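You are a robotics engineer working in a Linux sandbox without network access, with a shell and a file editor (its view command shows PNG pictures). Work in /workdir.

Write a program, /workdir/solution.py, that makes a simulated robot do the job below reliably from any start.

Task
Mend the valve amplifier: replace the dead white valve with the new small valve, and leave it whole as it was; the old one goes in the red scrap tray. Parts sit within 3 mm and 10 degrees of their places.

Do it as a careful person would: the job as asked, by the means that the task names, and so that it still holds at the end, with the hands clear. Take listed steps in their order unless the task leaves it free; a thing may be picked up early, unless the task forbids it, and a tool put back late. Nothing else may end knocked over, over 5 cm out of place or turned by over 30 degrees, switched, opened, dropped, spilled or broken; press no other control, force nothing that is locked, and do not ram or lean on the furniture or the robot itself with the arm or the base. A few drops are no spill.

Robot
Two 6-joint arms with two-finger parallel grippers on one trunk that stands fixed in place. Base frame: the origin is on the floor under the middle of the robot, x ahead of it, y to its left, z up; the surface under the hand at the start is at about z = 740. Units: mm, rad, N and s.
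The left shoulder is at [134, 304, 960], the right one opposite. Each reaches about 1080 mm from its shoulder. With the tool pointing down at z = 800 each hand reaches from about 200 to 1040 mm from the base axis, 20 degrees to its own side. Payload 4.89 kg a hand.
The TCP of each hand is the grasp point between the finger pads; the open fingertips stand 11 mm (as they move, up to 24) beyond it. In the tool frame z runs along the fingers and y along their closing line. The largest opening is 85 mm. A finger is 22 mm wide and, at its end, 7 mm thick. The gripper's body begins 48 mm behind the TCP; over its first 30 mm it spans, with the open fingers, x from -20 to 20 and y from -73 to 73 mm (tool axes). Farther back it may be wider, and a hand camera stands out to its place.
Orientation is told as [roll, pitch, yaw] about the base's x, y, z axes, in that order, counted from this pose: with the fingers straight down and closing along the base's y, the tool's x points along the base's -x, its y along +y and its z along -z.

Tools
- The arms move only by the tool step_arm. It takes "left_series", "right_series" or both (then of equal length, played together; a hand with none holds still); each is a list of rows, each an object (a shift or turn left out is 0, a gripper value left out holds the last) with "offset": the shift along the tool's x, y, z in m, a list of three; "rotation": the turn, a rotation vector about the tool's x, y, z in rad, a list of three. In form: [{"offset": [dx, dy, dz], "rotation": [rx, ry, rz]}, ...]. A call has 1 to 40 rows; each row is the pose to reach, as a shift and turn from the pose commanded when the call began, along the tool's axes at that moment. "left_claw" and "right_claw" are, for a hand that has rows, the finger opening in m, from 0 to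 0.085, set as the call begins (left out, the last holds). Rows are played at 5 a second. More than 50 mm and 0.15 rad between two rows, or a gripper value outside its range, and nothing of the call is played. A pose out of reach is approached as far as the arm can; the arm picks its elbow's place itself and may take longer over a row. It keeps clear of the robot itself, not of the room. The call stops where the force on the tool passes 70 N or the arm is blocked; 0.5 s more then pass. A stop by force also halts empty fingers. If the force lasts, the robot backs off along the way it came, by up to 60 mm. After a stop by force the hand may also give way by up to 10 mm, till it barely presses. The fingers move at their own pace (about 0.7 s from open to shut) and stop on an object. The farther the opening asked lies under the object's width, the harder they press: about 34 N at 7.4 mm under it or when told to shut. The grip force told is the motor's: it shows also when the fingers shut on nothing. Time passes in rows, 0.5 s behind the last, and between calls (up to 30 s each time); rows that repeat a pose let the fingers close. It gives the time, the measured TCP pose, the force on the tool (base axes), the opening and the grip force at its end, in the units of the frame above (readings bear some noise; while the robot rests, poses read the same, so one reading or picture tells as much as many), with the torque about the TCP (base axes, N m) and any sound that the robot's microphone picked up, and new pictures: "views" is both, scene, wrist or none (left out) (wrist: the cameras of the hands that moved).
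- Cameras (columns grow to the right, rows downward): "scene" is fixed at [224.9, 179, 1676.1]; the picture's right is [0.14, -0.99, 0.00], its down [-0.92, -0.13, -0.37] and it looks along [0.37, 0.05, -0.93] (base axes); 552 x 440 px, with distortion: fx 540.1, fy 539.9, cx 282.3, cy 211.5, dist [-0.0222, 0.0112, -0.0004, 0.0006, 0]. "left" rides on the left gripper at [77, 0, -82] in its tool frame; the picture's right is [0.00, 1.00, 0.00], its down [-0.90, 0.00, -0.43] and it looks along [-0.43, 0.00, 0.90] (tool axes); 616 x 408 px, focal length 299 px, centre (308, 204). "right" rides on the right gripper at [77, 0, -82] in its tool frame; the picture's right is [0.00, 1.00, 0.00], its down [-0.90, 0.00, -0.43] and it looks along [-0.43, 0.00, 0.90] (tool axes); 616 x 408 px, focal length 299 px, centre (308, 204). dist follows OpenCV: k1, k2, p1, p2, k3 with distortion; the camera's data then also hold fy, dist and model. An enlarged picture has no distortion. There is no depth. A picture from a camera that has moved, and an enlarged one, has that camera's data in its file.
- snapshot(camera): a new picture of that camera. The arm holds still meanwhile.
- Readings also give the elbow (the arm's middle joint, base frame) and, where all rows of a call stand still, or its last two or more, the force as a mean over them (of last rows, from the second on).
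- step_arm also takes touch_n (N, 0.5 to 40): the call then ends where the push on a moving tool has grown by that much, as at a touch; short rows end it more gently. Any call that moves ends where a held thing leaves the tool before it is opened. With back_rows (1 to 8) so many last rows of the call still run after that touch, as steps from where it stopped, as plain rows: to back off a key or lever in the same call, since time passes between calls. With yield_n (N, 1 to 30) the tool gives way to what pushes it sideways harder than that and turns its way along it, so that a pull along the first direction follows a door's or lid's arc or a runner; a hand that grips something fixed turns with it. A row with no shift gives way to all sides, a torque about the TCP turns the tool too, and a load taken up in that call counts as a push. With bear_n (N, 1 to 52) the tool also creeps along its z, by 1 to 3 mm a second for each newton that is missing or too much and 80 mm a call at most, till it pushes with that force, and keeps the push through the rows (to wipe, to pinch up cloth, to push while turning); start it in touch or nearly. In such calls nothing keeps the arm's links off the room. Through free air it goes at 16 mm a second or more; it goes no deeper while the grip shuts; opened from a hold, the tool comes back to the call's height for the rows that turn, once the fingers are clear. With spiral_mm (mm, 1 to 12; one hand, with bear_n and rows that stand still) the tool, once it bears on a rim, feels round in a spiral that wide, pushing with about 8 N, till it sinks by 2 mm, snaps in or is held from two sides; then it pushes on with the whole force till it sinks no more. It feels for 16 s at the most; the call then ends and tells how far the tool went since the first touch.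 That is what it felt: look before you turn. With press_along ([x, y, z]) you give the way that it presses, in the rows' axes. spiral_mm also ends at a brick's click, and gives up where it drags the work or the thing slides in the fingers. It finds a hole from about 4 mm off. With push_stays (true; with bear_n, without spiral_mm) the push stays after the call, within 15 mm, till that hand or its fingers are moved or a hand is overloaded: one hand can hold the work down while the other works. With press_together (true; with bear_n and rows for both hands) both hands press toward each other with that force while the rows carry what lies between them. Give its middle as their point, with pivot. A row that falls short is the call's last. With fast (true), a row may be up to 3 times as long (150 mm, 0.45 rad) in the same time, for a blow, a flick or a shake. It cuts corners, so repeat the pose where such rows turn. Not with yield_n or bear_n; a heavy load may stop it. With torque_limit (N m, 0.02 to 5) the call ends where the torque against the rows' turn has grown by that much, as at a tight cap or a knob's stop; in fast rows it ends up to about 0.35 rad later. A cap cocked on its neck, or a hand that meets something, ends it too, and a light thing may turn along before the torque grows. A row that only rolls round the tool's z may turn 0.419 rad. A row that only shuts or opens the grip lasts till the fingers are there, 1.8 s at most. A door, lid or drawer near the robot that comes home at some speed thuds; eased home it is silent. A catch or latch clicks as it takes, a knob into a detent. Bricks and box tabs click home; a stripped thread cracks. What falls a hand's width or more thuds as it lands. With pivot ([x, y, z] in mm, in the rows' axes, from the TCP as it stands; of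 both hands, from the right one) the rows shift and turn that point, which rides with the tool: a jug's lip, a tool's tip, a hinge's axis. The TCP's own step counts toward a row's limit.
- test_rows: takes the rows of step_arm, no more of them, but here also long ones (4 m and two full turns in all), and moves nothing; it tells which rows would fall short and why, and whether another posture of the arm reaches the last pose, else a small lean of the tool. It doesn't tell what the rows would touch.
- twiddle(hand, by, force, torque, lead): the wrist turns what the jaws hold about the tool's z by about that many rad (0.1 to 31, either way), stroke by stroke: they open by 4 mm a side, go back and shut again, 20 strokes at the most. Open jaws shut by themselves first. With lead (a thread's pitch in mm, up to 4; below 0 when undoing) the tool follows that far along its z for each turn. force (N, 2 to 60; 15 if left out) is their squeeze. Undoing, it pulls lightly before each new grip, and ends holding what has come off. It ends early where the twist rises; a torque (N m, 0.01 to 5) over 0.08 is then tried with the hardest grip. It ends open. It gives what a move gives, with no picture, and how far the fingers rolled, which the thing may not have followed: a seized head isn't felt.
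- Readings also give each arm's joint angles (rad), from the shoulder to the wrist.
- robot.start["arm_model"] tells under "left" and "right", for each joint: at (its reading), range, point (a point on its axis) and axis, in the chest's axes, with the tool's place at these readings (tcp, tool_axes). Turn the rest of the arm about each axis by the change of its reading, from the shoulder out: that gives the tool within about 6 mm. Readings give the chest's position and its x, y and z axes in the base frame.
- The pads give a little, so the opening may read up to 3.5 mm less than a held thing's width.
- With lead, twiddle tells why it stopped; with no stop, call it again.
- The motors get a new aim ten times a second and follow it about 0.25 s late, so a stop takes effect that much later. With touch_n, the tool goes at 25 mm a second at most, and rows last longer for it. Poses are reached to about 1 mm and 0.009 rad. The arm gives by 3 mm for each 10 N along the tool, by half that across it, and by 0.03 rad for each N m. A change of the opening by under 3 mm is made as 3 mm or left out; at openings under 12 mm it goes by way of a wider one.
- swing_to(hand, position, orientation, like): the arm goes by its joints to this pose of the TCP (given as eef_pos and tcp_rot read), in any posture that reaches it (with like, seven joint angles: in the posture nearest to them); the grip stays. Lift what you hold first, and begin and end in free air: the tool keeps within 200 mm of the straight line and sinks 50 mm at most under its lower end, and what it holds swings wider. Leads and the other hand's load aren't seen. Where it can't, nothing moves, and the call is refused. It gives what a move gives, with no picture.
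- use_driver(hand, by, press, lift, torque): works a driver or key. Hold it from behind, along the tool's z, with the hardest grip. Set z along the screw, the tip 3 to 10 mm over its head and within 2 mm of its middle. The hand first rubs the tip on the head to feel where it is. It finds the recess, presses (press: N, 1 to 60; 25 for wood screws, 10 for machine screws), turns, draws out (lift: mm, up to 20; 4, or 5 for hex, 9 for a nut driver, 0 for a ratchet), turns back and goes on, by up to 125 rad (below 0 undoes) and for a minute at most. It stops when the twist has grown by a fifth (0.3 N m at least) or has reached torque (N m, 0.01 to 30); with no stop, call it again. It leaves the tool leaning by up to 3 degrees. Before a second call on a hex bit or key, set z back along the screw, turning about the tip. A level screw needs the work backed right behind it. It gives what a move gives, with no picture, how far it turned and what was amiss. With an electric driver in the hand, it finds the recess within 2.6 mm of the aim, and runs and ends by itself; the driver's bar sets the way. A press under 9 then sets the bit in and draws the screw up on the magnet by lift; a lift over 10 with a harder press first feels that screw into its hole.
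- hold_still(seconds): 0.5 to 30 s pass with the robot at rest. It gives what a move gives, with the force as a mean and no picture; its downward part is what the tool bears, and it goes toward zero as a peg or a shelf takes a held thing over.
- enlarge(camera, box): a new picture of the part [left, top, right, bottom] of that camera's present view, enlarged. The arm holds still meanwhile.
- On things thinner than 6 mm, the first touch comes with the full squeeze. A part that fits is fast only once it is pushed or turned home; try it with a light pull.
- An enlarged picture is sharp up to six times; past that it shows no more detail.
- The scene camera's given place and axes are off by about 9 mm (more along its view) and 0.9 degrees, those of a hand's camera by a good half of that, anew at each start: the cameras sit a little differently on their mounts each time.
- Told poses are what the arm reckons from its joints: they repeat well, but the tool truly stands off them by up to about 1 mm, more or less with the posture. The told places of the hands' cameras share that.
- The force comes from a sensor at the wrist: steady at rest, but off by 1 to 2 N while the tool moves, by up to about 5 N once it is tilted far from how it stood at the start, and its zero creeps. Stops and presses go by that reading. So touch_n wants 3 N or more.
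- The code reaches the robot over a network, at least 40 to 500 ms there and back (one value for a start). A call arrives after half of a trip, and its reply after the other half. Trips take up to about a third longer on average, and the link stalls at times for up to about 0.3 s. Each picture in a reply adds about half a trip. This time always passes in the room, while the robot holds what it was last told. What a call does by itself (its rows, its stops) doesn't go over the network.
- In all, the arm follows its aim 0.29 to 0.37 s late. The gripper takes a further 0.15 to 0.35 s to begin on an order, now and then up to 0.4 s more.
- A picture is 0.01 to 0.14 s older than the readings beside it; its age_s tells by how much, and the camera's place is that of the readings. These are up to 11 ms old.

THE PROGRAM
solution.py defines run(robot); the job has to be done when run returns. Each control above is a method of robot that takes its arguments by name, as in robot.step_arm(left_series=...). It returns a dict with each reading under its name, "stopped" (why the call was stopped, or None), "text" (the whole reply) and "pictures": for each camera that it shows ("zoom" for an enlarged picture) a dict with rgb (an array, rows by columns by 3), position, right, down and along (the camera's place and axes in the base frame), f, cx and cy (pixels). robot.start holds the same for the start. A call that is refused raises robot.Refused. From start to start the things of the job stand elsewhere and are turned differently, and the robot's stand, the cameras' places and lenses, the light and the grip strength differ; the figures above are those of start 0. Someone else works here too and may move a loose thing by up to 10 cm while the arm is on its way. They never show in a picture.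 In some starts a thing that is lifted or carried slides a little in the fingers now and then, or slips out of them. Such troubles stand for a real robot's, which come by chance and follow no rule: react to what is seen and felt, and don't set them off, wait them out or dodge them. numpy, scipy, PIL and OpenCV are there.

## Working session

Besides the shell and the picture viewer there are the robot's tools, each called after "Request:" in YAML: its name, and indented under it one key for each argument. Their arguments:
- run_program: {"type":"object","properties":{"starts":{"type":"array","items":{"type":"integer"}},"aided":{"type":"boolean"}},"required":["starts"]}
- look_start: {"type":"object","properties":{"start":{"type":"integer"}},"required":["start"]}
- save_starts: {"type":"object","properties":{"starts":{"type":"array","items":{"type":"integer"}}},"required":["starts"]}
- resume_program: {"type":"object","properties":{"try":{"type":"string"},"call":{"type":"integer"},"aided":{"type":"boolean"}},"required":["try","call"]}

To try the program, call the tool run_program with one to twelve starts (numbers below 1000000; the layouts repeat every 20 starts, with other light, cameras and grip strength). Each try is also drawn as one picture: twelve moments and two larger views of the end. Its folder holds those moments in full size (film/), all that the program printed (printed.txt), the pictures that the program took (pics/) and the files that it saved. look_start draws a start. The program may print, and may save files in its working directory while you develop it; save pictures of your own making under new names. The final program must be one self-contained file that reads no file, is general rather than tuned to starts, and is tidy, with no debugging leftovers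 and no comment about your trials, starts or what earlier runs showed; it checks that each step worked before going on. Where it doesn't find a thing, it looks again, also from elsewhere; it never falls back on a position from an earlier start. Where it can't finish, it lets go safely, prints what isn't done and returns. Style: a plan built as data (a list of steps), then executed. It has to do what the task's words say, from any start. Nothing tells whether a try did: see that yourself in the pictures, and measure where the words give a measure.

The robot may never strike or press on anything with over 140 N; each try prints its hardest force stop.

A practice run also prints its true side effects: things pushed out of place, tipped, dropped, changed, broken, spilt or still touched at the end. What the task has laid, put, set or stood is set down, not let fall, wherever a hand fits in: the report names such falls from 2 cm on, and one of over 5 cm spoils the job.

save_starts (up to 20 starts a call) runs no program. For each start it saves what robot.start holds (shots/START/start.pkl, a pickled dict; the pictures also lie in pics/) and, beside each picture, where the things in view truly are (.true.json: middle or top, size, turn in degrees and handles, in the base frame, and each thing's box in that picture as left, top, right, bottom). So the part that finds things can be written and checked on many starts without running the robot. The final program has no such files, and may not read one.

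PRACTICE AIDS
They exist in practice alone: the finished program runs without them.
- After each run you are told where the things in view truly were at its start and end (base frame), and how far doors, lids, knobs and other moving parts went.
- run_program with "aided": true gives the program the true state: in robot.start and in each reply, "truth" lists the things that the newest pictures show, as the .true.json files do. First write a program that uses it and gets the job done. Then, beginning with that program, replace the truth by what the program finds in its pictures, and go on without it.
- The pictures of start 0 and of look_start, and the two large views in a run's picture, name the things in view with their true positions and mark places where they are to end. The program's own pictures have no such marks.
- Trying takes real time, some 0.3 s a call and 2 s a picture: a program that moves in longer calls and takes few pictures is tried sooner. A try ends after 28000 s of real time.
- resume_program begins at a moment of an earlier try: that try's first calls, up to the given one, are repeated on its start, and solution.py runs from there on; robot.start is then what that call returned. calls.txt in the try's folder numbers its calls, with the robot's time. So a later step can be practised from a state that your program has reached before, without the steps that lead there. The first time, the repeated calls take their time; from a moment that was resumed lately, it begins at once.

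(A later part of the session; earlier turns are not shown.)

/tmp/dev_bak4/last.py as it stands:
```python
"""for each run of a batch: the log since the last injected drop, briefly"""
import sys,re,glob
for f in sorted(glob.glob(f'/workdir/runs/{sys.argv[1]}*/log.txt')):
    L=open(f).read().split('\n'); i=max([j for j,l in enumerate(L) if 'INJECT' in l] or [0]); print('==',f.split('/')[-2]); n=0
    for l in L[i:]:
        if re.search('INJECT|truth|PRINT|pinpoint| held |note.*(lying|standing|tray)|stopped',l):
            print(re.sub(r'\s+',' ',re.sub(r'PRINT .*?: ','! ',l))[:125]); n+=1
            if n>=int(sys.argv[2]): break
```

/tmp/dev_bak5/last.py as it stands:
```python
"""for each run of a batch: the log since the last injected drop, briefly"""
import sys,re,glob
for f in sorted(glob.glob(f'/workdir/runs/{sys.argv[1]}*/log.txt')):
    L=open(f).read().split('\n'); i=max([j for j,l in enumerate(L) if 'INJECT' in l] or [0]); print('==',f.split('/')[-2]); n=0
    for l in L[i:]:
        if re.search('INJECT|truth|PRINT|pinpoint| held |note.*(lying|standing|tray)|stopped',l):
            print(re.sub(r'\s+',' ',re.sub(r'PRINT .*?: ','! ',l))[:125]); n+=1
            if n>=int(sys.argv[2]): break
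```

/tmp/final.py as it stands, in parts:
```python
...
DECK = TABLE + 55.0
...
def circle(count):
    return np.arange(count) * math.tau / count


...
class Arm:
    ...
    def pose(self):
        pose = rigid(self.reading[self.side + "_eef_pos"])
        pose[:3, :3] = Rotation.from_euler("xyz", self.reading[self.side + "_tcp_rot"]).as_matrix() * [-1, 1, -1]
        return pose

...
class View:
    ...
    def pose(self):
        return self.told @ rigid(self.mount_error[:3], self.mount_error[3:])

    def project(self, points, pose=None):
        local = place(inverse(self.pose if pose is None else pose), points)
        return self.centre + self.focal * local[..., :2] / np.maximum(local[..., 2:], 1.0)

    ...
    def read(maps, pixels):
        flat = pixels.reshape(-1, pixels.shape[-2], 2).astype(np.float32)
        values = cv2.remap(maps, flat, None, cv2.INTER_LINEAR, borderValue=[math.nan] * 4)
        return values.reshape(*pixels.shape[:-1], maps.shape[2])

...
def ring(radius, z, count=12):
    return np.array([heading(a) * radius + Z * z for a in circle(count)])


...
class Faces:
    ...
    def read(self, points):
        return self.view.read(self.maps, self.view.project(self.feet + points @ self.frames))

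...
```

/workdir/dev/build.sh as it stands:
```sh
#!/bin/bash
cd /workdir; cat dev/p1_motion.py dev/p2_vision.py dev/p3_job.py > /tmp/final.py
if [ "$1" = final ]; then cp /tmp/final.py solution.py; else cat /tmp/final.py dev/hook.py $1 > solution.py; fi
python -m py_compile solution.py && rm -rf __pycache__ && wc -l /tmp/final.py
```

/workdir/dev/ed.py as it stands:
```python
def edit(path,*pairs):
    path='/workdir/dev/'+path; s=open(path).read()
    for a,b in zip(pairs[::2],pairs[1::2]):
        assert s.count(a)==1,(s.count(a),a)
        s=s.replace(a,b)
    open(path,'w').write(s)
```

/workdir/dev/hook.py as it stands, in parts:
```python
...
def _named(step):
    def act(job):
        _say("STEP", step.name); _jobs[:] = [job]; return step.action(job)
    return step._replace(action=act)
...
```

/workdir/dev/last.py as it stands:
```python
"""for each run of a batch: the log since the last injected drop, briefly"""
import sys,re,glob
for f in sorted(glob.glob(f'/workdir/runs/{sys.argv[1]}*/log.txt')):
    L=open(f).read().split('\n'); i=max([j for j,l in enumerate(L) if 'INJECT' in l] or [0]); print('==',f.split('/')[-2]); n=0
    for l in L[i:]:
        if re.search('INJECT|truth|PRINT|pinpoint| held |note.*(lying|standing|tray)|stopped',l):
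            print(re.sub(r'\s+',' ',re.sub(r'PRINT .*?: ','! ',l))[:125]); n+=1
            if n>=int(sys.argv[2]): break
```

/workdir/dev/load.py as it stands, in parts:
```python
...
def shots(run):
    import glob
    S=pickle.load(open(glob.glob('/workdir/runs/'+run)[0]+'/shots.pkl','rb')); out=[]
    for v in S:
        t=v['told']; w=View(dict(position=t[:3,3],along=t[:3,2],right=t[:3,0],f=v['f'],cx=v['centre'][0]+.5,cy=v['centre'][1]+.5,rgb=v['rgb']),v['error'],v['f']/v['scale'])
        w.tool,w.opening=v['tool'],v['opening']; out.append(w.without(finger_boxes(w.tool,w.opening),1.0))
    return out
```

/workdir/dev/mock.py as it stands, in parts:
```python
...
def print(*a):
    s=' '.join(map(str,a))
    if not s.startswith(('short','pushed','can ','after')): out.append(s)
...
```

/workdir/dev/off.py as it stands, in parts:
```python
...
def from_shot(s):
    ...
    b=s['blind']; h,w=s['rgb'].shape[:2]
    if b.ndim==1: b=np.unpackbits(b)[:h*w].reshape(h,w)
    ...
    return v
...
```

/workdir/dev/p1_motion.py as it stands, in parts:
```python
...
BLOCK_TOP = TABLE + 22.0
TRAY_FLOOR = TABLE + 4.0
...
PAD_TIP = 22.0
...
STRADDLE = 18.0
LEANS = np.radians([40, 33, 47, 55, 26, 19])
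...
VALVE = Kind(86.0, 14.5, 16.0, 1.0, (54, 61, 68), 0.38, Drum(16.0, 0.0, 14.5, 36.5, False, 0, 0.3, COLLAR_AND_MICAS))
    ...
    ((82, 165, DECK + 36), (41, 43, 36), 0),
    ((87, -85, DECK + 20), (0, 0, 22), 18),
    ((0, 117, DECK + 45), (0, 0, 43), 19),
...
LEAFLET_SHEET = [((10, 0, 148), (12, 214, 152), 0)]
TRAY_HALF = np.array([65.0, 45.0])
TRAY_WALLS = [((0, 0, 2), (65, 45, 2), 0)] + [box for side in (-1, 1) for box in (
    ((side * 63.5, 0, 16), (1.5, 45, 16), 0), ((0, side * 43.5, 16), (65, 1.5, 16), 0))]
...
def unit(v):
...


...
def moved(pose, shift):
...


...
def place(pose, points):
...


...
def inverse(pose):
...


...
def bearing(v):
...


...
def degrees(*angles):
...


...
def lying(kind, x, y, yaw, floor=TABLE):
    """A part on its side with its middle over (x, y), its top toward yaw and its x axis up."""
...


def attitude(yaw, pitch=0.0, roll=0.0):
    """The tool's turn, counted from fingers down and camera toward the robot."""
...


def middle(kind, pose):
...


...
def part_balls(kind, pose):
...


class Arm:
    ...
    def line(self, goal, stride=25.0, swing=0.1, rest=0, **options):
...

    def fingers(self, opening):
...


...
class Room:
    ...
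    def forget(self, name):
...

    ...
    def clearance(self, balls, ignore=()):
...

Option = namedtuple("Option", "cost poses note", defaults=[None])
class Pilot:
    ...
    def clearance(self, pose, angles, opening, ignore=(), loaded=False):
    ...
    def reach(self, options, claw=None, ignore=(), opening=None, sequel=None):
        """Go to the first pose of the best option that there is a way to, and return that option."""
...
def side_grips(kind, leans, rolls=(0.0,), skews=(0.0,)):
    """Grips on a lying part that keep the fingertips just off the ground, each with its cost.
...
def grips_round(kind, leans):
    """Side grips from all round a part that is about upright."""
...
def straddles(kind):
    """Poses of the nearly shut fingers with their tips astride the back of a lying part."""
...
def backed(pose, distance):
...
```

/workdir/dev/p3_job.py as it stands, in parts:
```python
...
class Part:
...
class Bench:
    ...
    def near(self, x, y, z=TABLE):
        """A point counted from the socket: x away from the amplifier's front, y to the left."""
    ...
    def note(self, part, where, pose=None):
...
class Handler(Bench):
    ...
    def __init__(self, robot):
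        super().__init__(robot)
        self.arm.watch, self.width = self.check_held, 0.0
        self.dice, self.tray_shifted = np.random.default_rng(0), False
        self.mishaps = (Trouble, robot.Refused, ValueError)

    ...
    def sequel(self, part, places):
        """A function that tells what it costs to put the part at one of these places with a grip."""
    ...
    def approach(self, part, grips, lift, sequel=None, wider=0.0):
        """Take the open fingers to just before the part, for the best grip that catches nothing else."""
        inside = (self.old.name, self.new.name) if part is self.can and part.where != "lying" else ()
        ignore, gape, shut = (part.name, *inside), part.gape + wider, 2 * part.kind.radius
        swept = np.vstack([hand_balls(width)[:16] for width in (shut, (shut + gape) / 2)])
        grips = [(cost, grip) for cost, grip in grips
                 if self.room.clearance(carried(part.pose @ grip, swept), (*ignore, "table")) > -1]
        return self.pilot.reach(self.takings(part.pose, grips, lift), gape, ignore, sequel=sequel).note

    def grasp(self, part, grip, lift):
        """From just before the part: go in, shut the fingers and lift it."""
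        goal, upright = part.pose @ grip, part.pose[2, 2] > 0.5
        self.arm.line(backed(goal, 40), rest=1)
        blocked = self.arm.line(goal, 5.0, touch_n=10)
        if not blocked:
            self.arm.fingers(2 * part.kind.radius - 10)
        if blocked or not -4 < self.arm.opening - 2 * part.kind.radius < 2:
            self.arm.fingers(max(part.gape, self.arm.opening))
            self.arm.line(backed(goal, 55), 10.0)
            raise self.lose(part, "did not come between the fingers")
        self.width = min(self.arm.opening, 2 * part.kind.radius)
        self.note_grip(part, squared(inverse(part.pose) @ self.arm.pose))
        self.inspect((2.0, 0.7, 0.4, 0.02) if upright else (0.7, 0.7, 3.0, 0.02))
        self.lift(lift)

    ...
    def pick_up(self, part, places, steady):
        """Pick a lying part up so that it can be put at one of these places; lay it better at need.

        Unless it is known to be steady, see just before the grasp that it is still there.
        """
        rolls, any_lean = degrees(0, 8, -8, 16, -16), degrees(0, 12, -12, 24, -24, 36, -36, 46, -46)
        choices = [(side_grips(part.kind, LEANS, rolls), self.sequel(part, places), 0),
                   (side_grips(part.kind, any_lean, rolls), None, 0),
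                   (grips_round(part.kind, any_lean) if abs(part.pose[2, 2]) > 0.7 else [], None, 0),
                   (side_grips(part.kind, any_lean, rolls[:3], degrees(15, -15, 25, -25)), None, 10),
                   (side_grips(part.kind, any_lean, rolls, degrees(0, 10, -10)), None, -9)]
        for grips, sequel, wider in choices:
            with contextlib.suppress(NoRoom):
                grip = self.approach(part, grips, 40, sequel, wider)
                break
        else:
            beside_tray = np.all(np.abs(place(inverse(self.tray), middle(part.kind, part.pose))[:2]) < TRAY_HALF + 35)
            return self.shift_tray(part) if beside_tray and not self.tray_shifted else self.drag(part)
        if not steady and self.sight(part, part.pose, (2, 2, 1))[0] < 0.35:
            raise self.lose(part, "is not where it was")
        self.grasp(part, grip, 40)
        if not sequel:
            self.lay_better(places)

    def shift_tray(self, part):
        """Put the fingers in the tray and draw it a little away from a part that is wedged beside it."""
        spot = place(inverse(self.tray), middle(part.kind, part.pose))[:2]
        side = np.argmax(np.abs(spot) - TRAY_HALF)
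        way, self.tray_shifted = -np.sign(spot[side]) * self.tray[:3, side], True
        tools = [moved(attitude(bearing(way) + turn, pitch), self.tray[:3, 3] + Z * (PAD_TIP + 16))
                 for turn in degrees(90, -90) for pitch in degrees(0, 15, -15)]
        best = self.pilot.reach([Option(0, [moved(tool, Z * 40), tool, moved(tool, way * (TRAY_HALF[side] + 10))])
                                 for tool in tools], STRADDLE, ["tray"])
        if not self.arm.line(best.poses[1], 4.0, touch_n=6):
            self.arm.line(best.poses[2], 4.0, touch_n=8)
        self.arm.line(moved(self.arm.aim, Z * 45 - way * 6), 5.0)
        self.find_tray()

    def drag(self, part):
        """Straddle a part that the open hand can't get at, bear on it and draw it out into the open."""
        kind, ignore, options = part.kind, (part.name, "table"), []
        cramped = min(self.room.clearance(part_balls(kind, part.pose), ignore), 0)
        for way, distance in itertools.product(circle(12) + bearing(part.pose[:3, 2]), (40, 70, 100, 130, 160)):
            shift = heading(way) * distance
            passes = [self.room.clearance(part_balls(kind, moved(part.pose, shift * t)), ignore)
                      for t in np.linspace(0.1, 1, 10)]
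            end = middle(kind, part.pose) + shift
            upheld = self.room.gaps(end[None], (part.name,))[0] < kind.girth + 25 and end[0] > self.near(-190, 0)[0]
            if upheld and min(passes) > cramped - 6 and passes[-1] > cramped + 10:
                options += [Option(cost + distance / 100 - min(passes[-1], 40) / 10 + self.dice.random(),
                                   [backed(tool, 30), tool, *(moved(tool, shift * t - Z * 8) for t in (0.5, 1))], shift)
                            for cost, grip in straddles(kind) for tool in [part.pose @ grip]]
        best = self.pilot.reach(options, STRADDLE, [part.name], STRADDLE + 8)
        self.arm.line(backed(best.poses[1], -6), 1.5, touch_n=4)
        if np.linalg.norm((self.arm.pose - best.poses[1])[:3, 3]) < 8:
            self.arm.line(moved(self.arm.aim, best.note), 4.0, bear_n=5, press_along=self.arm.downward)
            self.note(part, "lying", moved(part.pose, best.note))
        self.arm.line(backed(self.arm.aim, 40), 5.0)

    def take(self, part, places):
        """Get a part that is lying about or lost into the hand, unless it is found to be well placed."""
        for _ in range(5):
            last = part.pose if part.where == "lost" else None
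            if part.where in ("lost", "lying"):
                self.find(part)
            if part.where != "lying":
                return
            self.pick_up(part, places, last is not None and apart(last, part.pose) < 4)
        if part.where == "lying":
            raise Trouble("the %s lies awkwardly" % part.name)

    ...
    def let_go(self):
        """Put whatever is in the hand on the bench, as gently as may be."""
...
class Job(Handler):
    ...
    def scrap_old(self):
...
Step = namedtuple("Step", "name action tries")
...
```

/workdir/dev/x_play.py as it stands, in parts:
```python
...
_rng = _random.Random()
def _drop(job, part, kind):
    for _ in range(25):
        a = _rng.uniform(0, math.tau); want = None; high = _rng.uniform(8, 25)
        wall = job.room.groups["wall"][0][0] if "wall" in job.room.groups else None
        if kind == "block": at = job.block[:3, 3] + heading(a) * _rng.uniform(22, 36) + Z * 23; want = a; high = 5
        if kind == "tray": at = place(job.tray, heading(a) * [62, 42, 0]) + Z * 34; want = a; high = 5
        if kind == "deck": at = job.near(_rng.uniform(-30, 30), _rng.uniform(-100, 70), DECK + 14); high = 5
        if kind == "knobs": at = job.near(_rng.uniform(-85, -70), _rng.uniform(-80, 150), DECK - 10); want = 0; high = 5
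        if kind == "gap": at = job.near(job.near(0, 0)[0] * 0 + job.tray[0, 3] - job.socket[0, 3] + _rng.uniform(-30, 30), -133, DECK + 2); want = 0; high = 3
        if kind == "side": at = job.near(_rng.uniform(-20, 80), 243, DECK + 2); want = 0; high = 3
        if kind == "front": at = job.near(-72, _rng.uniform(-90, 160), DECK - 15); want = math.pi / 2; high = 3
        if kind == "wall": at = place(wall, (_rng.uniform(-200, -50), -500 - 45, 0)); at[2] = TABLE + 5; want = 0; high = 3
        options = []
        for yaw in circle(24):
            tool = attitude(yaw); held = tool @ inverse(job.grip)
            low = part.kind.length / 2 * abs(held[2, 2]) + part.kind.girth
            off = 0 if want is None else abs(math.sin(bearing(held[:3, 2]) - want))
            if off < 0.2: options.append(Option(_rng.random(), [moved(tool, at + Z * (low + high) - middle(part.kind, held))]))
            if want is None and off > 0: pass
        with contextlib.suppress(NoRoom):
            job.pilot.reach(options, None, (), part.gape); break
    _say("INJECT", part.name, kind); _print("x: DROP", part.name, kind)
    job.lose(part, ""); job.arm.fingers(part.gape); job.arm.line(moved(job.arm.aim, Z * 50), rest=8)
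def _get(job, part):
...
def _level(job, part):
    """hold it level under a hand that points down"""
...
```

Request:
run_program:
  starts: [228,229,230,231,232,233]
  aided: true

```text
start 228: the program ran to its end; ended at 648 s after 290 calls; force stops 0; side effects: none; picture: runs/031_start228/film.png
truly, at the start (base frame, mm): big power valve middle [825.0, 232.0, 848.0], turned -90.0 degrees; big power valve middle [825.0, 292.0, 848.0], turned -90.0 degrees; new small valve middle [728.0, 454.0, 756.0], turned -76.0 degrees; blue shielding can middle [825.0, 115.0, 841.0], turned -90.0 degrees; dead white valve middle [825.0, 115.0, 839.0], turned -90.0 degrees; scrap tray top [909.0, -87.0, 744.0], turned -85.0 degrees; red jack plug middle [794.0, -211.0, 747.0], turned 179.0 degrees; yellow jack plug middle [838.0, -193.0, 747.0], turned 179.0 degrees; valve block middle [859.0, 394.0, 751.0], turned -75.0 degrees
truly, at the end (base frame, mm): big power valve middle [825.0, 232.0, 849.0], turned -91.0 degrees; big power valve middle [825.0, 292.0, 848.0], turned -90.0 degrees; new small valve middle [825.0, 115.0, 839.0], turned -91.0 degrees; blue shielding can middle [825.0, 115.0, 841.0], turned 29.0 degrees; dead white valve middle [911.0, -92.0, 760.0], turned 16.0 degrees; scrap tray top [909.0, -87.0, 744.0], turned -85.0 degrees; valve block middle [859.0, 394.0, 751.0], turned -75.0 degrees; valve amplifier chassis middle [856.0, 170.0, 803.0], turned -90.0 degrees
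x: DROP can
take the can off and stand it aside: the can has slipped out of the fingers
take the can off and stand it aside: the can has slipped out of the fingers
x: DROP can
take the can off and stand it aside: the can has slipped out of the fingers
x: DROP dead valve
lay the dead valve in the red tray: the dead valve has slipped out of the fingers
lay the dead valve in the red tray: the arm has no room there
x: DROP new valve
The valve is replaced.

start 229: the program ran to its end; ended at 641 s after 278 calls; force stops 0; side effects: none; picture: runs/031_start229/film.png
truly, at the start (base frame, mm): big power valve middle [575.0, 282.0, 848.0], turned -90.0 degrees; big power valve middle [575.0, 342.0, 848.0], turned -90.0 degrees; new small valve middle [673.0, 445.0, 756.0], turned -54.0 degrees; blue shielding can middle [575.0, 165.0, 841.0], turned -90.0 degrees; dead white valve middle [575.0, 165.0, 839.0], turned -90.0 degrees; scrap tray top [605.0, -24.0, 744.0], turned -88.0 degrees; red scrap tray middle [605.0, -24.0, 756.0], turned -88.0 degrees; valve amplifier chassis middle [606.0, 220.0, 803.0], turned -90.0 degrees; valve block middle [518.0, 453.0, 751.0], turned -126.0 degrees; yellow jack plug middle [588.0, -143.0, 747.0], turned 179.0 degrees; red jack plug middle [544.0, -161.0, 747.0], turned 179.0 degrees; green jack plug middle [632.0, -159.0, 747.0], turned 179.0 degrees; purple jack plug middle [676.0, -149.0, 747.0], turned 179.0 degrees
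truly, at the end (base frame, mm): big power valve middle [575.0, 282.0, 848.0], turned -90.0 degrees; big power valve middle [575.0, 342.0, 848.0], turned -90.0 degrees; new small valve middle [575.0, 165.0, 839.0], turned -90.0 degrees; blue shielding can middle [575.0, 165.0, 841.0], turned 30.0 degrees; dead white valve middle [605.0, -24.0, 760.0], turned 94.0 degrees; scrap tray top [605.0, -24.0, 744.0], turned -88.0 degrees; valve block middle [517.0, 452.0, 751.0], turned -136.0 degrees; valve amplifier chassis middle [606.0, 220.0, 803.0], turned -90.0 degrees; red jack plug middle [544.0, -161.0, 747.0], turned 179.0 degrees; yellow jack plug middle [588.0, -143.0, 747.0], turned 179.0 degrees
x: DROP new valve
stand the new valve in its block: the new valve has slipped out of the fingers
x: DROP new valve
push the new valve home: the new valve has slipped out of the fingers
x: DROP can
x: DROP can
put the can back on: the can has slipped out of the fingers
The valve is replaced.

start 230: the program ran to its end; ended at 528 s after 255 calls; force stops 0; side effects: none; picture: runs/031_start230/film.png
truly, at the start (base frame, mm): big power valve middle [825.0, 232.0, 848.0], turned -90.0 degrees; big power valve middle [825.0, 292.0, 848.0], turned -90.0 degrees; new small valve middle [679.0, 409.0, 756.0], turned 68.0 degrees; blue shielding can middle [825.0, 115.0, 841.0], turned -90.0 degrees; dead white valve middle [825.0, 115.0, 839.0], turned -90.0 degrees; scrap tray top [822.0, -75.0, 744.0], turned -78.0 degrees; red jack plug middle [794.0, -211.0, 747.0], turned 179.0 degrees; red scrap tray middle [822.0, -75.0, 756.0], turned -78.0 degrees; yellow jack plug middle [838.0, -193.0, 747.0], turned 179.0 degrees; green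 jack plug middle [882.0, -209.0, 747.0], turned 179.0 degrees
truly, at the end (base frame, mm): big power valve middle [825.0, 232.0, 848.0], turned -90.0 degrees; big power valve middle [825.0, 292.0, 848.0], turned -90.0 degrees; new small valve middle [825.0, 115.0, 839.0], turned -89.0 degrees; blue shielding can middle [825.0, 115.0, 841.0], turned -34.0 degrees; dead white valve middle [819.0, -68.0, 760.0], turned 106.0 degrees; scrap tray top [822.0, -75.0, 744.0], turned -78.0 degrees; valve amplifier chassis middle [856.0, 170.0, 803.0], turned -90.0 degrees; valve block middle [912.0, 426.0, 751.0], turned -60.0 degrees
x: DROP can
take the can off and stand it aside: the can has slipped out of the fingers
x: DROP new valve
stand the new valve in its block: the new valve has slipped out of the fingers
stand the new valve in its block: the new valve has slipped out of the fingers
x: DROP can
put the can back on: the can stood upside down
The valve is replaced.

start 231: the program ran to its end; ended at 720 s after 321 calls; force stops 0; side effects: none; picture: runs/031_start231/film.png
truly, at the start (base frame, mm): big power valve middle [725.0, 232.0, 848.0], turned -90.0 degrees; big power valve middle [725.0, 292.0, 848.0], turned -90.0 degrees; new small valve middle [576.0, 373.0, 756.0], turned 111.0 degrees; blue shielding can middle [725.0, 115.0, 841.0], turned -90.0 degrees; dead white valve middle [725.0, 115.0, 839.0], turned -90.0 degrees; scrap tray top [756.0, -72.0, 744.0], turned -82.0 degrees; red jack plug middle [694.0, -211.0, 747.0], turned 179.0 degrees; red scrap tray middle [756.0, -72.0, 756.0], turned -82.0 degrees; yellow jack plug middle [738.0, -193.0, 747.0], turned 179.0 degrees; green jack plug middle [782.0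, -209.0, 747.0], turned 179.0 degrees; purple jack plug middle [826.0, -199.0, 747.0], turned 179.0 degrees; valve block middle [685.0, 394.0, 751.0], turned -96.0 degrees; valve amplifier chassis middle [756.0, 170.0, 803.0], turned -90.0 degrees
truly, at the end (base frame, mm): big power valve middle [725.0, 232.0, 848.0], turned -90.0 degrees; big power valve middle [725.0, 292.0, 848.0], turned -90.0 degrees; new small valve middle [725.0, 115.0, 839.0], turned -92.0 degrees; blue shielding can middle [725.0, 115.0, 841.0], turned 122.0 degrees; dead white valve middle [755.0, -64.0, 760.0], turned 100.0 degrees; scrap tray top [756.0, -72.0, 744.0], turned -82.0 degrees; valve block middle [685.0, 394.0, 751.0], turned -96.0 degrees; valve amplifier chassis middle [756.0, 170.0, 803.0], turned -90.0 degrees
x: DROP new valve
stand the new valve in its block: the new valve has slipped out of the fingers
x: DROP new valve
push the new valve home: the new valve has slipped out of the fingers
x: DROP can
put the can back on: the can has slipped out of the fingers
The valve is replaced.

start 232: the program ran to its end; ended at 526 s after 227 calls; force stops 0; side effects: none; picture: runs/031_start232/film.png
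truly, at the start (base frame, mm): big power valve middle [625.0, 282.0, 848.0], turned -90.0 degrees; big power valve middle [625.0, 342.0, 848.0], turned -90.0 degrees; new small valve middle [499.0, 335.0, 756.0], turned 179.0 degrees; blue shielding can middle [625.0, 165.0, 841.0], turned -90.0 degrees; dead white valve middle [625.0, 165.0, 839.0], turned -90.0 degrees; scrap tray top [751.0, -29.0, 744.0], turned -77.0 degrees; valve block middle [663.0, 467.0, 751.0], turned -70.0 degrees; valve amplifier chassis middle [656.0, 220.0, 803.0], turned -90.0 degrees; red jack plug middle [594.0, -161.0, 747.0], turned 179.0 degrees; yellow jack plug middle [638.0, -143.0, 747.0], turned 179.0 degrees; valve leaflet middle [918.0, 335.0, 873.0], turned -84.0 degrees; green jack plug middle [682.0, -159.0, 747.0], turned 179.0 degrees; purple jack plug middle [726.0, -149.0, 747.0], turned 179.0 degrees; red scrap tray middle [751.0, -29.0, 756.0], turned -77.0 degrees
truly, at the end (base frame, mm): big power valve middle [625.0, 282.0, 848.0], turned -90.0 degrees; big power valve middle [625.0, 342.0, 848.0], turned -90.0 degrees; new small valve middle [499.0, 335.0, 756.0], turned 179.0 degrees; blue shielding can middle [475.0, 210.0, 786.0], turned -90.0 degrees; dead white valve middle [685.0, 106.0, 811.0], turned 121.0 degrees; scrap tray top [751.0, -29.0, 744.0], turned -77.0 degrees; valve amplifier chassis middle [656.0, 220.0, 803.0], turned -90.0 degrees; red scrap tray middle [751.0, -29.0, 756.0], turned -77.0 degrees; valve leaflet middle [918.0, 335.0, 873.0], turned -84.0 degrees; purple jack plug middle [726.0, -149.0, 747.0], turned 179.0 degrees; yellow jack plug middle [638.0, -143.0, 747.0], turned 179.0 degrees; green jack plug middle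 [682.0, -159.0, 747.0], turned 179.0 degrees; red jack plug middle [594.0, -161.0, 747.0], turned 179.0 degrees; valve block middle [663.0, 467.0, 751.0], turned -70.0 degrees
x: DROP dead valve
lay the dead valve in the red tray: the dead valve has slipped out of the fingers
lay the dead valve in the red tray: the dead valve did not come between the fingers
lay the dead valve in the red tray: the dead valve did not come between the fingers
lay the dead valve in the red tray: the dead valve did not come between the fingers
lay the dead valve in the red tray: the dead valve did not come between the fingers
lay the dead valve in the red tray: the dead valve did not come between the fingers
lay the dead valve in the red tray: the dead valve did not come between the fingers
lay the dead valve in the red tray: the dead valve did not come between the fingers
lay the dead valve in the red tray: the dead valve did not come between the fingers
lay the dead valve in the red tray: the dead valve did not come between the fingers
Not done: lay the dead valve in the red tray; see where the block is now; stand the new valve in its block; push the new valve home; put the can back on; see that the dead valve is still in the tray; draw the hand back

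start 233: the program ran to its end; ended at 526 s after 217 calls; force stops 0; side effects: none; picture: runs/031_start233/film.png
truly, at the start (base frame, mm): big power valve middle [625.0, 282.0, 848.0], turned -90.0 degrees; big power valve middle [625.0, 342.0, 848.0], turned -90.0 degrees; new small valve middle [728.0, 496.0, 756.0], turned -3.0 degrees; blue shielding can middle [625.0, 165.0, 841.0], turned -90.0 degrees; dead white valve middle [625.0, 165.0, 839.0], turned -90.0 degrees; scrap tray top [612.0, -17.0, 744.0], turned -93.0 degrees; red scrap tray middle [612.0, -17.0, 756.0], turned -93.0 degrees; valve block middle [639.0, 444.0, 751.0], turned -72.0 degrees; yellow jack plug middle [638.0, -143.0, 747.0], turned 179.0 degrees; red jack plug middle [594.0, -161.0, 747.0], turned 179.0 degrees; green jack plug middle [682.0, -159.0, 747.0], turned 179.0 degrees; valve amplifier chassis middle [656.0, 220.0, 803.0], turned -90.0 degrees; purple jack plug middle [726.0, -149.0, 747.0], turned 179.0 degrees
truly, at the end (base frame, mm): big power valve middle [625.0, 282.0, 848.0], turned -90.0 degrees; big power valve middle [625.0, 342.0, 848.0], turned -90.0 degrees; new small valve middle [664.0, 406.0, 768.0], turned 24.0 degrees; blue shielding can middle [474.0, 210.0, 786.0], turned -90.0 degrees; dead white valve middle [630.0, -19.0, 760.0], turned 88.0 degrees; scrap tray top [613.0, -17.0, 744.0], turned -93.0 degrees; valve block middle [638.0, 445.0, 751.0], turned -72.0 degrees; valve amplifier chassis middle [656.0, 220.0, 803.0], turned -90.0 degrees; valve leaflet middle [900.0, 312.0, 873.0], turned -93.0 degrees; red jack plug middle [594.0, -161.0, 747.0], turned 179.0 degrees
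x: DROP dead valve
x: DROP new valve
stand the new valve in its block: the new valve has slipped out of the fingers
x: DROP new valve
stand the new valve in its block: the new valve has slipped out of the fingers
stand the new valve in its block: the arm has no room there
stand the new valve in its block: the arm has no room there
stand the new valve in its block: the arm has no room there
stand the new valve in its block: the arm has no room there
stand the new valve in its block: the arm has no room there
stand the new valve in its block: the arm has no room there
stand the new valve in its block: the arm has no room there
stand the new valve in its block: the arm has no room there
Not done: stand the new valve in its block; push the new valve home; put the can back on; see that the dead valve is still in the tray; draw the hand back
```

```bash
cd /workdir && n=$(grep -m1 INJECT runs/031_start232/log.txt | cut -c2-4); W=160 dev/lg 031_start232 $n $((n+42)) all | grep -v "search\|align\|reach cost 0.[0-4]\|hunt\|note dead valve lost\|0.085}\|pinpoint" | awk '!/reach cost/ || $4>1.7' | head -40; grep "truth new\|note new valve lying\|truth valve block" runs/031_start233/log.txt | tail -14 | cut -c1-120 | uniq -f3; python dev/last.py 031_start232 1 | tail -1
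```

```text
82 arm 6 {} [624.6, 137.4, 909.3] [0.438, -0.752, 0.037] F [1.1, -2.3, 1.5] o 28.7 
82 truth dead [631, 147, 889] -111.0 18
82 INJECT dead valve [632. 146.4 889.9]
83 arm 2 {'left_claw': 0.038700000000000005} [628.7, 127.2, 909] [0.585, -0.637, -0.223] F [1.4, -2.2, 1.5] o 38.9 
83 truth dead [686, 106, 811] 121.0 92
84 arm 2 {'left_claw': 0.019} [628.7, 127.2, 908.9] [0.585, -0.637, -0.223] F [1.3, -2, 1.5] o 18.8 
85 arm 2 {'left_claw': 0.048} [628.4, 127.1, 959.3] [0.585, -0.637, -0.223] F [2.1, -2.2, 0.6] o 48.8 
85 PRINT lay the dead valve in the red tray: the dead valve has slipped out of the fingers
85 STEP lay the dead valve in the red tray
101 note dead valve lying mid [685.7 105.6 811.9] z[87. 48. -4.]
102 arm 10 {'left_claw': 0.058} [709.8, 118.9, 875.5] [0.01, 0.037, 0.944] F [0.8, -0.7, -0.3] o 58.4 
102 reach cost 4.49 [709.6 119. 874.9] z[-3 -2 -100] x[-59 -81 4]
104 arm 2 {} [711.5, 118, 867.3] [-0.014, 0.038, 0.945] F [3.6, -2.2, 15.7] o 60.7 
105 arm 10 {'touch_n': 10} [713, 116.5, 867.3] [-0.026, 0.04, 0.941] F [0.7, -1.6, 4.1] o 58.7 stopped in row 3 (left hand): TOUCH
106 arm 3 {'left_claw': 0.0587} [713.3, 116.8, 865.3] [-0.019, 0.038, 0.941] F [0.9, -1.3, 0] o 59.1 
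107 arm 1 {} [709.5, 119.2, 873.4] [0.014, 0.037, 0.944] F [1.4, -1.1, -0.2] o 58.7 
107 truth dead [685, 106, 811] 121.0 92
107 PRINT lay the dead valve in the red tray: the dead valve did not come between the fingers
107 STEP lay the dead valve in the red tray
117 note dead valve lying mid [685.7 105.7 812.5] z[87. 49. -2.]
118 arm 10 {'left_claw': 0.058} [708.3, 118.9, 876.1] [0.003, 0.019, 0.949] F [0.3, -0.9, 0.3] o 58.1 
118 reach cost 4.45 [708.3 118.6 876.1] z[-1 -1 -100] x[-58 -81 2]
119 arm 2 {} [710.3, 117.3, 867.9] [-0.014, 0.018, 0.948] F [2.3, -2.6, 12.8] o 60.1 
120 arm 10 {'touch_n': 10} [712.2, 115.7, 866.5] [-0.036, 0.017, 0.951] F [0.2, -0.4, 4] o 59.1 stopped in row 4 (left hand): TOUCH
121 arm 3 {'left_claw': 0.0591} [712.4, 116, 865.5] [-0.026, 0.016, 0.951] F [1.4, -0.6, 0.4] o 59.7 
122 arm 2 {} [707.7, 119, 875.1] [0.005, 0.014, 0.944] F [1, -0.7, -0.4] o 59.7 
122 PRINT lay the dead valve in the red tray: the dead valve did not come between the fingers
122 STEP lay the dead valve in the red tray
[139 325.8]    truth new small valve [663.0, 406.0, 769.0] 27.0 118
[139 325.8]    truth valve block [638.0, 445.0, 751.0] -72.0 0
[157 362.7]  note new valve lying mid [664.  407.4 771.4] z[ 95.   6. -32.]
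[159 378.2]    truth new small valve [663.0, 406.0, 769.0] 24.0 116
[160 382.7]    truth new small valve [664.0, 406.0, 768.0] 24.0 116
[160 382.7]  note new valve lying mid [722.3 446.2 771.4] z[ 95.   6. -32.]
[175 416.9]  note new valve lying mid [664.7 406.5 769.1] z[ 94.   3. -35.]
[181 432.5]  note new valve lying mid [664.8 407.1 769.8] z[ 94.   5. -33.]
[187 447.6]  note new valve lying mid [665.  407.  770.1] z[ 95.   6. -31.]
[193 462.1]  note new valve lying mid [664.8 407.  769.9] z[ 94.   6. -33.]
[199 478.5]  note new valve lying mid [665.1 407.5 769.9] z[ 95.   6. -31.]
[205 493.3]  note new valve lying mid [664.7 406.9 769.9] z[ 94.   4. -33.]
[211 509.2]  note new valve lying mid [664.9 407.3 769.9] z[ 95.   6. -32.]
[217 525.8]  note new valve lying mid [664.6 407.5 769.9] z[ 94.   7. -33.]
[ 82 191.8] INJECT dead valve [632. 146.4 889.9]
```

```bash
cd /workdir && cat > /tmp/t25.py <<'EOF'
exec(open('/workdir/dev/off.py').read())
S=pickle.load(open('runs/031_start232/shots.pkl','rb')); ims=[]
c=np.array([625+87,165-85,0.])
for n,s in enumerate(S):
    v=from_shot(s); p=v.project((c+Z*(DECK+40))[None])[0]; h,w=s['rgb'].shape[:2]
    d=(c+Z*(DECK+40)-v.pose[:3,3])@v.pose[:3,2]
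    if 60<p[0]<w-60 and 60<p[1]<h-60 and d<330 and len(ims)<6:
        im=cv2.resize(s['rgb'],None,fx=3,fy=3,interpolation=cv2.INTER_CUBIC)
        for z,col in((0,(0,255,0)),(50,(255,0,0)),(60,(0,0,255))):
            for q in v.project(c+ring(18,DECK+z,24)): cv2.circle(im,tuple(int(x*3+1) for x in q),1,col,-1)
        r=int(v.focal/d*55*3); x,y=(p*3).astype(int); im=cv2.copyMakeBorder(im,r,r,r,r,0)[y:y+2*r,x:x+2*r]; ims.append(cv2.resize(im,(260,260)))
cv2.imwrite('pics/m.png',np.hstack(ims)[...,::-1])
EOF
python /tmp/t25.py
```

```text
(no output)
```

View /workdir/pics/m.png

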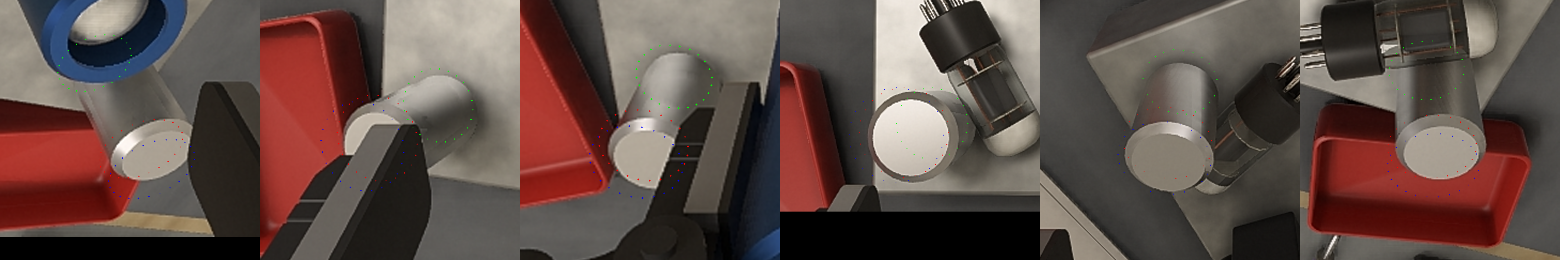

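```bash
cd /workdir && cat > /tmp/e5.py <<'EOF'
import sys,re; sys.path.insert(0, '/workdir/dev')
from ed import edit
s=open('/workdir/dev/p3_job.py').read()
a=s.index('    def shift_tray'); b=s.index('    def drag(')
edit('p3_job.py', s[a:b],
'''    def make_room(self, part):
        """Draw the tray or the block, once, a little away from a part wedged beside it; else draw the part out."""
        balls = part_balls(part.kind, part.pose)
        for name, pose, face, find in (("tray", self.tray, TRAY_FLOOR, self.find_tray),
                                       ("block", self.block, BLOCK_TOP, self.find_block)):
            if name not in self.shifted and self.room.clearance(balls, set(self.room.groups) - {name}) < 12:
                self.shifted.add(name)
                shift = 32 * unit(min((pose[:3, 3] - balls[:, :3]) * [1, 1, 0], key=np.linalg.norm))
                tools = [moved(attitude(bearing(shift) + turn), (*pose[:2, 3], face + PAD_TIP)) for turn in circle(4)]
                self.slide([(0.0, tool, shift) for tool in tools], name)
                return find()
        return self.drag(part)

    def slide(self, strokes, name):
        """Bear with the fingertips on a thing and slide it, by the best stroke (cost, tool pose, shift)."""
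        options = [Option(cost, [backed(tool, 30), tool, *(moved(tool, shift * t - Z * 3) for t in (0.5, 1))], shift)
                   for cost, tool, shift in strokes]
        best = self.pilot.reach(options, STRADDLE, [name], STRADDLE + 8)
        self.arm.line(backed(best.poses[1], -6), 1.5, touch_n=4)
        landed = np.linalg.norm((self.arm.pose - best.poses[1])[:3, 3]) < 8
        if landed:
            self.arm.line(moved(self.arm.aim, best.note), 4.0, bear_n=5, press_along=self.arm.downward)
        self.arm.line(backed(self.arm.aim, 40), 5.0)
        return best.note * landed

''')
s=open('/workdir/dev/p3_job.py').read()
a=s.index('                options += [Option(cost + distance'); b=s.index('    def take(self')
edit('p3_job.py', s[a:b],
'''                toll = distance / 100 - min(passes[-1], 40) / 10
                strokes += [(cost + toll + self.dice.random(), part.pose @ grip, shift)
                            for cost, grip in straddles(kind)]
        self.note(part, "lying", moved(part.pose, self.slide(strokes, part.name)))

''',
'kind, ignore, options = part.kind, (part.name, "table"), []', 'kind, ignore, strokes = part.kind, (part.name, "table"), []',
'''        else:
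            beside_tray = np.all(np.abs(place(inverse(self.tray), middle(part.kind, part.pose))[:2]) < TRAY_HALF + 35)
            return self.shift_tray(part) if beside_tray and not self.tray_shifted else self.drag(part)
''',
'''        else:
            return self.make_room(part)
''',
'''        self.dice, self.tray_shifted = np.random.default_rng(0), False
''', '''        self.dice, self.misses, self.shifted = np.random.default_rng(0), 0, set()
''',
'''        grips = [(cost, grip) for cost, grip in grips
''', '''        grips = [(cost + min(self.misses, 3) * self.dice.random(), grip) for cost, grip in grips
''',
'''        goal, upright = part.pose @ grip, part.pose[2, 2] > 0.5
''',
'''        goal, upright = part.pose @ grip, part.pose[2, 2] > 0.5
        width = 2 * (part.kind.girth if place(grip, Z * 12)[2] < 38 else part.kind.radius)
''',
'''            self.arm.fingers(2 * part.kind.radius - 10)
        if blocked or not -4 < self.arm.opening - 2 * part.kind.radius < 2:
''',
'''            self.arm.fingers(2 * part.kind.radius - 10)
        if blocked or not -4 < self.arm.opening - width < 2:
            self.misses += 1
''',
'''        self.width = min(self.arm.opening, 2 * part.kind.radius)
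''', '''        self.misses, self.width = 0, min(self.arm.opening, 2 * part.kind.radius)
''',
'''        choices = [(side_grips(part.kind, LEANS, rolls), self.sequel(part, places), 0),
                   (side_grips(part.kind, any_lean, rolls), None, 0),
                   (grips_round(part.kind, any_lean) if abs(part.pose[2, 2]) > 0.7 else [], None, 0),
                   (side_grips(part.kind, any_lean, rolls[:3], degrees(15, -15, 25, -25)), None, 10),
                   (side_grips(part.kind, any_lean, rolls, degrees(0, 10, -10)), None, -9)]
''',
'''        anywhere = part.kind._replace(stations=(*part.kind.stations, 25))
        choices = [(side_grips(part.kind, LEANS, rolls), self.sequel(part, places), 0),
                   (side_grips(anywhere, any_lean, rolls), None, 0),
                   (grips_round(part.kind, any_lean) if abs(part.pose[2, 2]) > 0.7 else [], None, 0),
                   (side_grips(anywhere, any_lean, rolls[:3], degrees(15, -15, 25, -25)), None, 10),
                   (side_grips(anywhere, any_lean, rolls, degrees(0, 10, -10)), None, -9)]
''')
edit('p1_motion.py', 'TRAY_HALF = np.array([65.0, 45.0])\n', '', '((87, -85, DECK + 20), (0, 0, 22), 18)', '((87, -85, DECK + 25), (0, 0, 27), 18)')
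EOF
python /tmp/e5.py; awk 'length>120' dev/p*.py
cat > dev/x_gap.py <<'EOF'
def _play_about(job):
    for name, pose, off in (("block", job.block, -Y * 46), ("tray", job.tray, Y * 65)):
        fake = Part("fake", VALVE, "lying", lying(VALVE, *(pose[:3, 3] + off)[:2], 0.0)); job.make_room(fake)
    for part, kinds in ((job.old, ["cap", "cap"]), (job.new, ["wedge"])):
        try:
            for kind in kinds:
                _level(job, part); _drop(job, part, kind); _get(job, part); print("got:", part.name, part.where)
            if part is job.old and part.where == "hand": job.scrap_old()
        except job.mishaps as t:
            print("play:", part.name, t); job.let_go(); job.room.forget("unseen")
PLAN = PLAN[:5] + [_named(Step("play", _play_about, 1))]
EOF
python - <<'EOF'
p='/workdir/dev/x_play.py'; s=open(p).read()
s=s.replace('''        if kind == "wall"''','''        if kind == "cap": at = job.near(_rng.uniform(50, 60), _rng.uniform(-70, -40), DECK + 25); want = _rng.uniform(0.3, 1.6); high = 5
        if kind == "wedge": at = job.block[:3, 3] * [1, 0, 0] + job.near(0, 243, DECK + 2) * [0, 1, 1] + X * _rng.uniform(-20, 20); want = 0; high = 3
        if kind == "wall"''')
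open(p,'w').write(s)
EOF
dev/build.sh "dev/x_play.py dev/x_gap.py"
```

```text
1809 /tmp/final.py
```

Request:
run_program:
  starts: [233,229]
  aided: true

```text
start 233: the program ran to its end; ended at 503 s after 204 calls; force stops 0; side effects: new valve is still touched; picture: runs/032_start233/film.png
truly, at the start (base frame, mm): big power valve middle [625.0, 282.0, 848.0], turned -90.0 degrees; big power valve middle [625.0, 342.0, 848.0], turned -90.0 degrees; new small valve middle [728.0, 496.0, 756.0], turned -3.0 degrees; blue shielding can middle [625.0, 165.0, 841.0], turned -90.0 degrees; dead white valve middle [625.0, 165.0, 839.0], turned -90.0 degrees; scrap tray top [612.0, -17.0, 744.0], turned -93.0 degrees; red scrap tray middle [612.0, -17.0, 756.0], turned -93.0 degrees; valve block middle [639.0, 444.0, 751.0], turned -72.0 degrees; yellow jack plug middle [638.0, -143.0, 747.0], turned 179.0 degrees; red jack plug middle [594.0, -161.0, 747.0], turned 179.0 degrees; green jack plug middle [682.0, -159.0, 747.0], turned 179.0 degrees; valve amplifier chassis middle [656.0, 220.0, 803.0], turned -90.0 degrees; purple jack plug middle [726.0, -149.0, 747.0], turned 179.0 degrees
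truly, at the end (base frame, mm): big power valve middle [625.0, 282.0, 848.0], turned -90.0 degrees; big power valve middle [625.0, 342.0, 848.0], turned -90.0 degrees; new small valve middle [475.0, 346.0, 795.0], turned -73.0 degrees; blue shielding can middle [474.0, 210.0, 786.0], turned -90.0 degrees; dead white valve middle [612.0, -41.0, 760.0], turned 93.0 degrees; scrap tray top [612.0, -49.0, 744.0], turned -93.0 degrees; valve block middle [640.0, 466.0, 751.0], turned -73.0 degrees; valve amplifier chassis middle [656.0, 220.0, 803.0], turned -90.0 degrees; red scrap tray middle [612.0, -49.0, 756.0], turned -93.0 degrees; red jack plug middle [594.0, -161.0, 747.0], turned 179.0 degrees; valve leaflet middle [900.0, 312.0, 873.0], turned -93.0 degrees
x: DROP dead valve cap
got: dead valve hand
x: DROP dead valve cap
got: dead valve hand
x: DROP new valve wedge
got: new valve hand
The valve is replaced.

start 229: the program ran to its end; ended at 528 s after 208 calls; force stops 0; side effects: new valve is still touched; picture: runs/032_start229/film.png
truly, at the start (base frame, mm): big power valve middle [575.0, 282.0, 848.0], turned -90.0 degrees; big power valve middle [575.0, 342.0, 848.0], turned -90.0 degrees; new small valve middle [673.0, 445.0, 756.0], turned -54.0 degrees; blue shielding can middle [575.0, 165.0, 841.0], turned -90.0 degrees; dead white valve middle [575.0, 165.0, 839.0], turned -90.0 degrees; scrap tray top [605.0, -24.0, 744.0], turned -88.0 degrees; red scrap tray middle [605.0, -24.0, 756.0], turned -88.0 degrees; valve amplifier chassis middle [606.0, 220.0, 803.0], turned -90.0 degrees; valve block middle [518.0, 453.0, 751.0], turned -126.0 degrees; yellow jack plug middle [588.0, -143.0, 747.0], turned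 179.0 degrees; red jack plug middle [544.0, -161.0, 747.0], turned 179.0 degrees; green jack plug middle [632.0, -159.0, 747.0], turned 179.0 degrees; purple jack plug middle [676.0, -149.0, 747.0], turned 179.0 degrees
truly, at the end (base frame, mm): big power valve middle [575.0, 282.0, 848.0], turned -90.0 degrees; big power valve middle [575.0, 342.0, 848.0], turned -90.0 degrees; new small valve middle [425.0, 345.0, 795.0], turned -161.0 degrees; blue shielding can middle [424.0, 209.0, 786.0], turned -90.0 degrees; dead white valve middle [608.0, -56.0, 760.0], turned 96.0 degrees; scrap tray top [606.0, -55.0, 744.0], turned -88.0 degrees; valve block middle [518.0, 469.0, 751.0], turned -124.0 degrees; valve amplifier chassis middle [606.0, 220.0, 803.0], turned -90.0 degrees; red jack plug middle [544.0, -161.0, 747.0], turned 179.0 degrees; yellow jack plug middle [588.0, -143.0, 747.0], turned 179.0 degrees
x: DROP dead valve cap
got: dead valve hand
x: DROP dead valve cap
got: dead valve hand
x: DROP new valve wedge
got: new valve hand
The valve is replaced.
```

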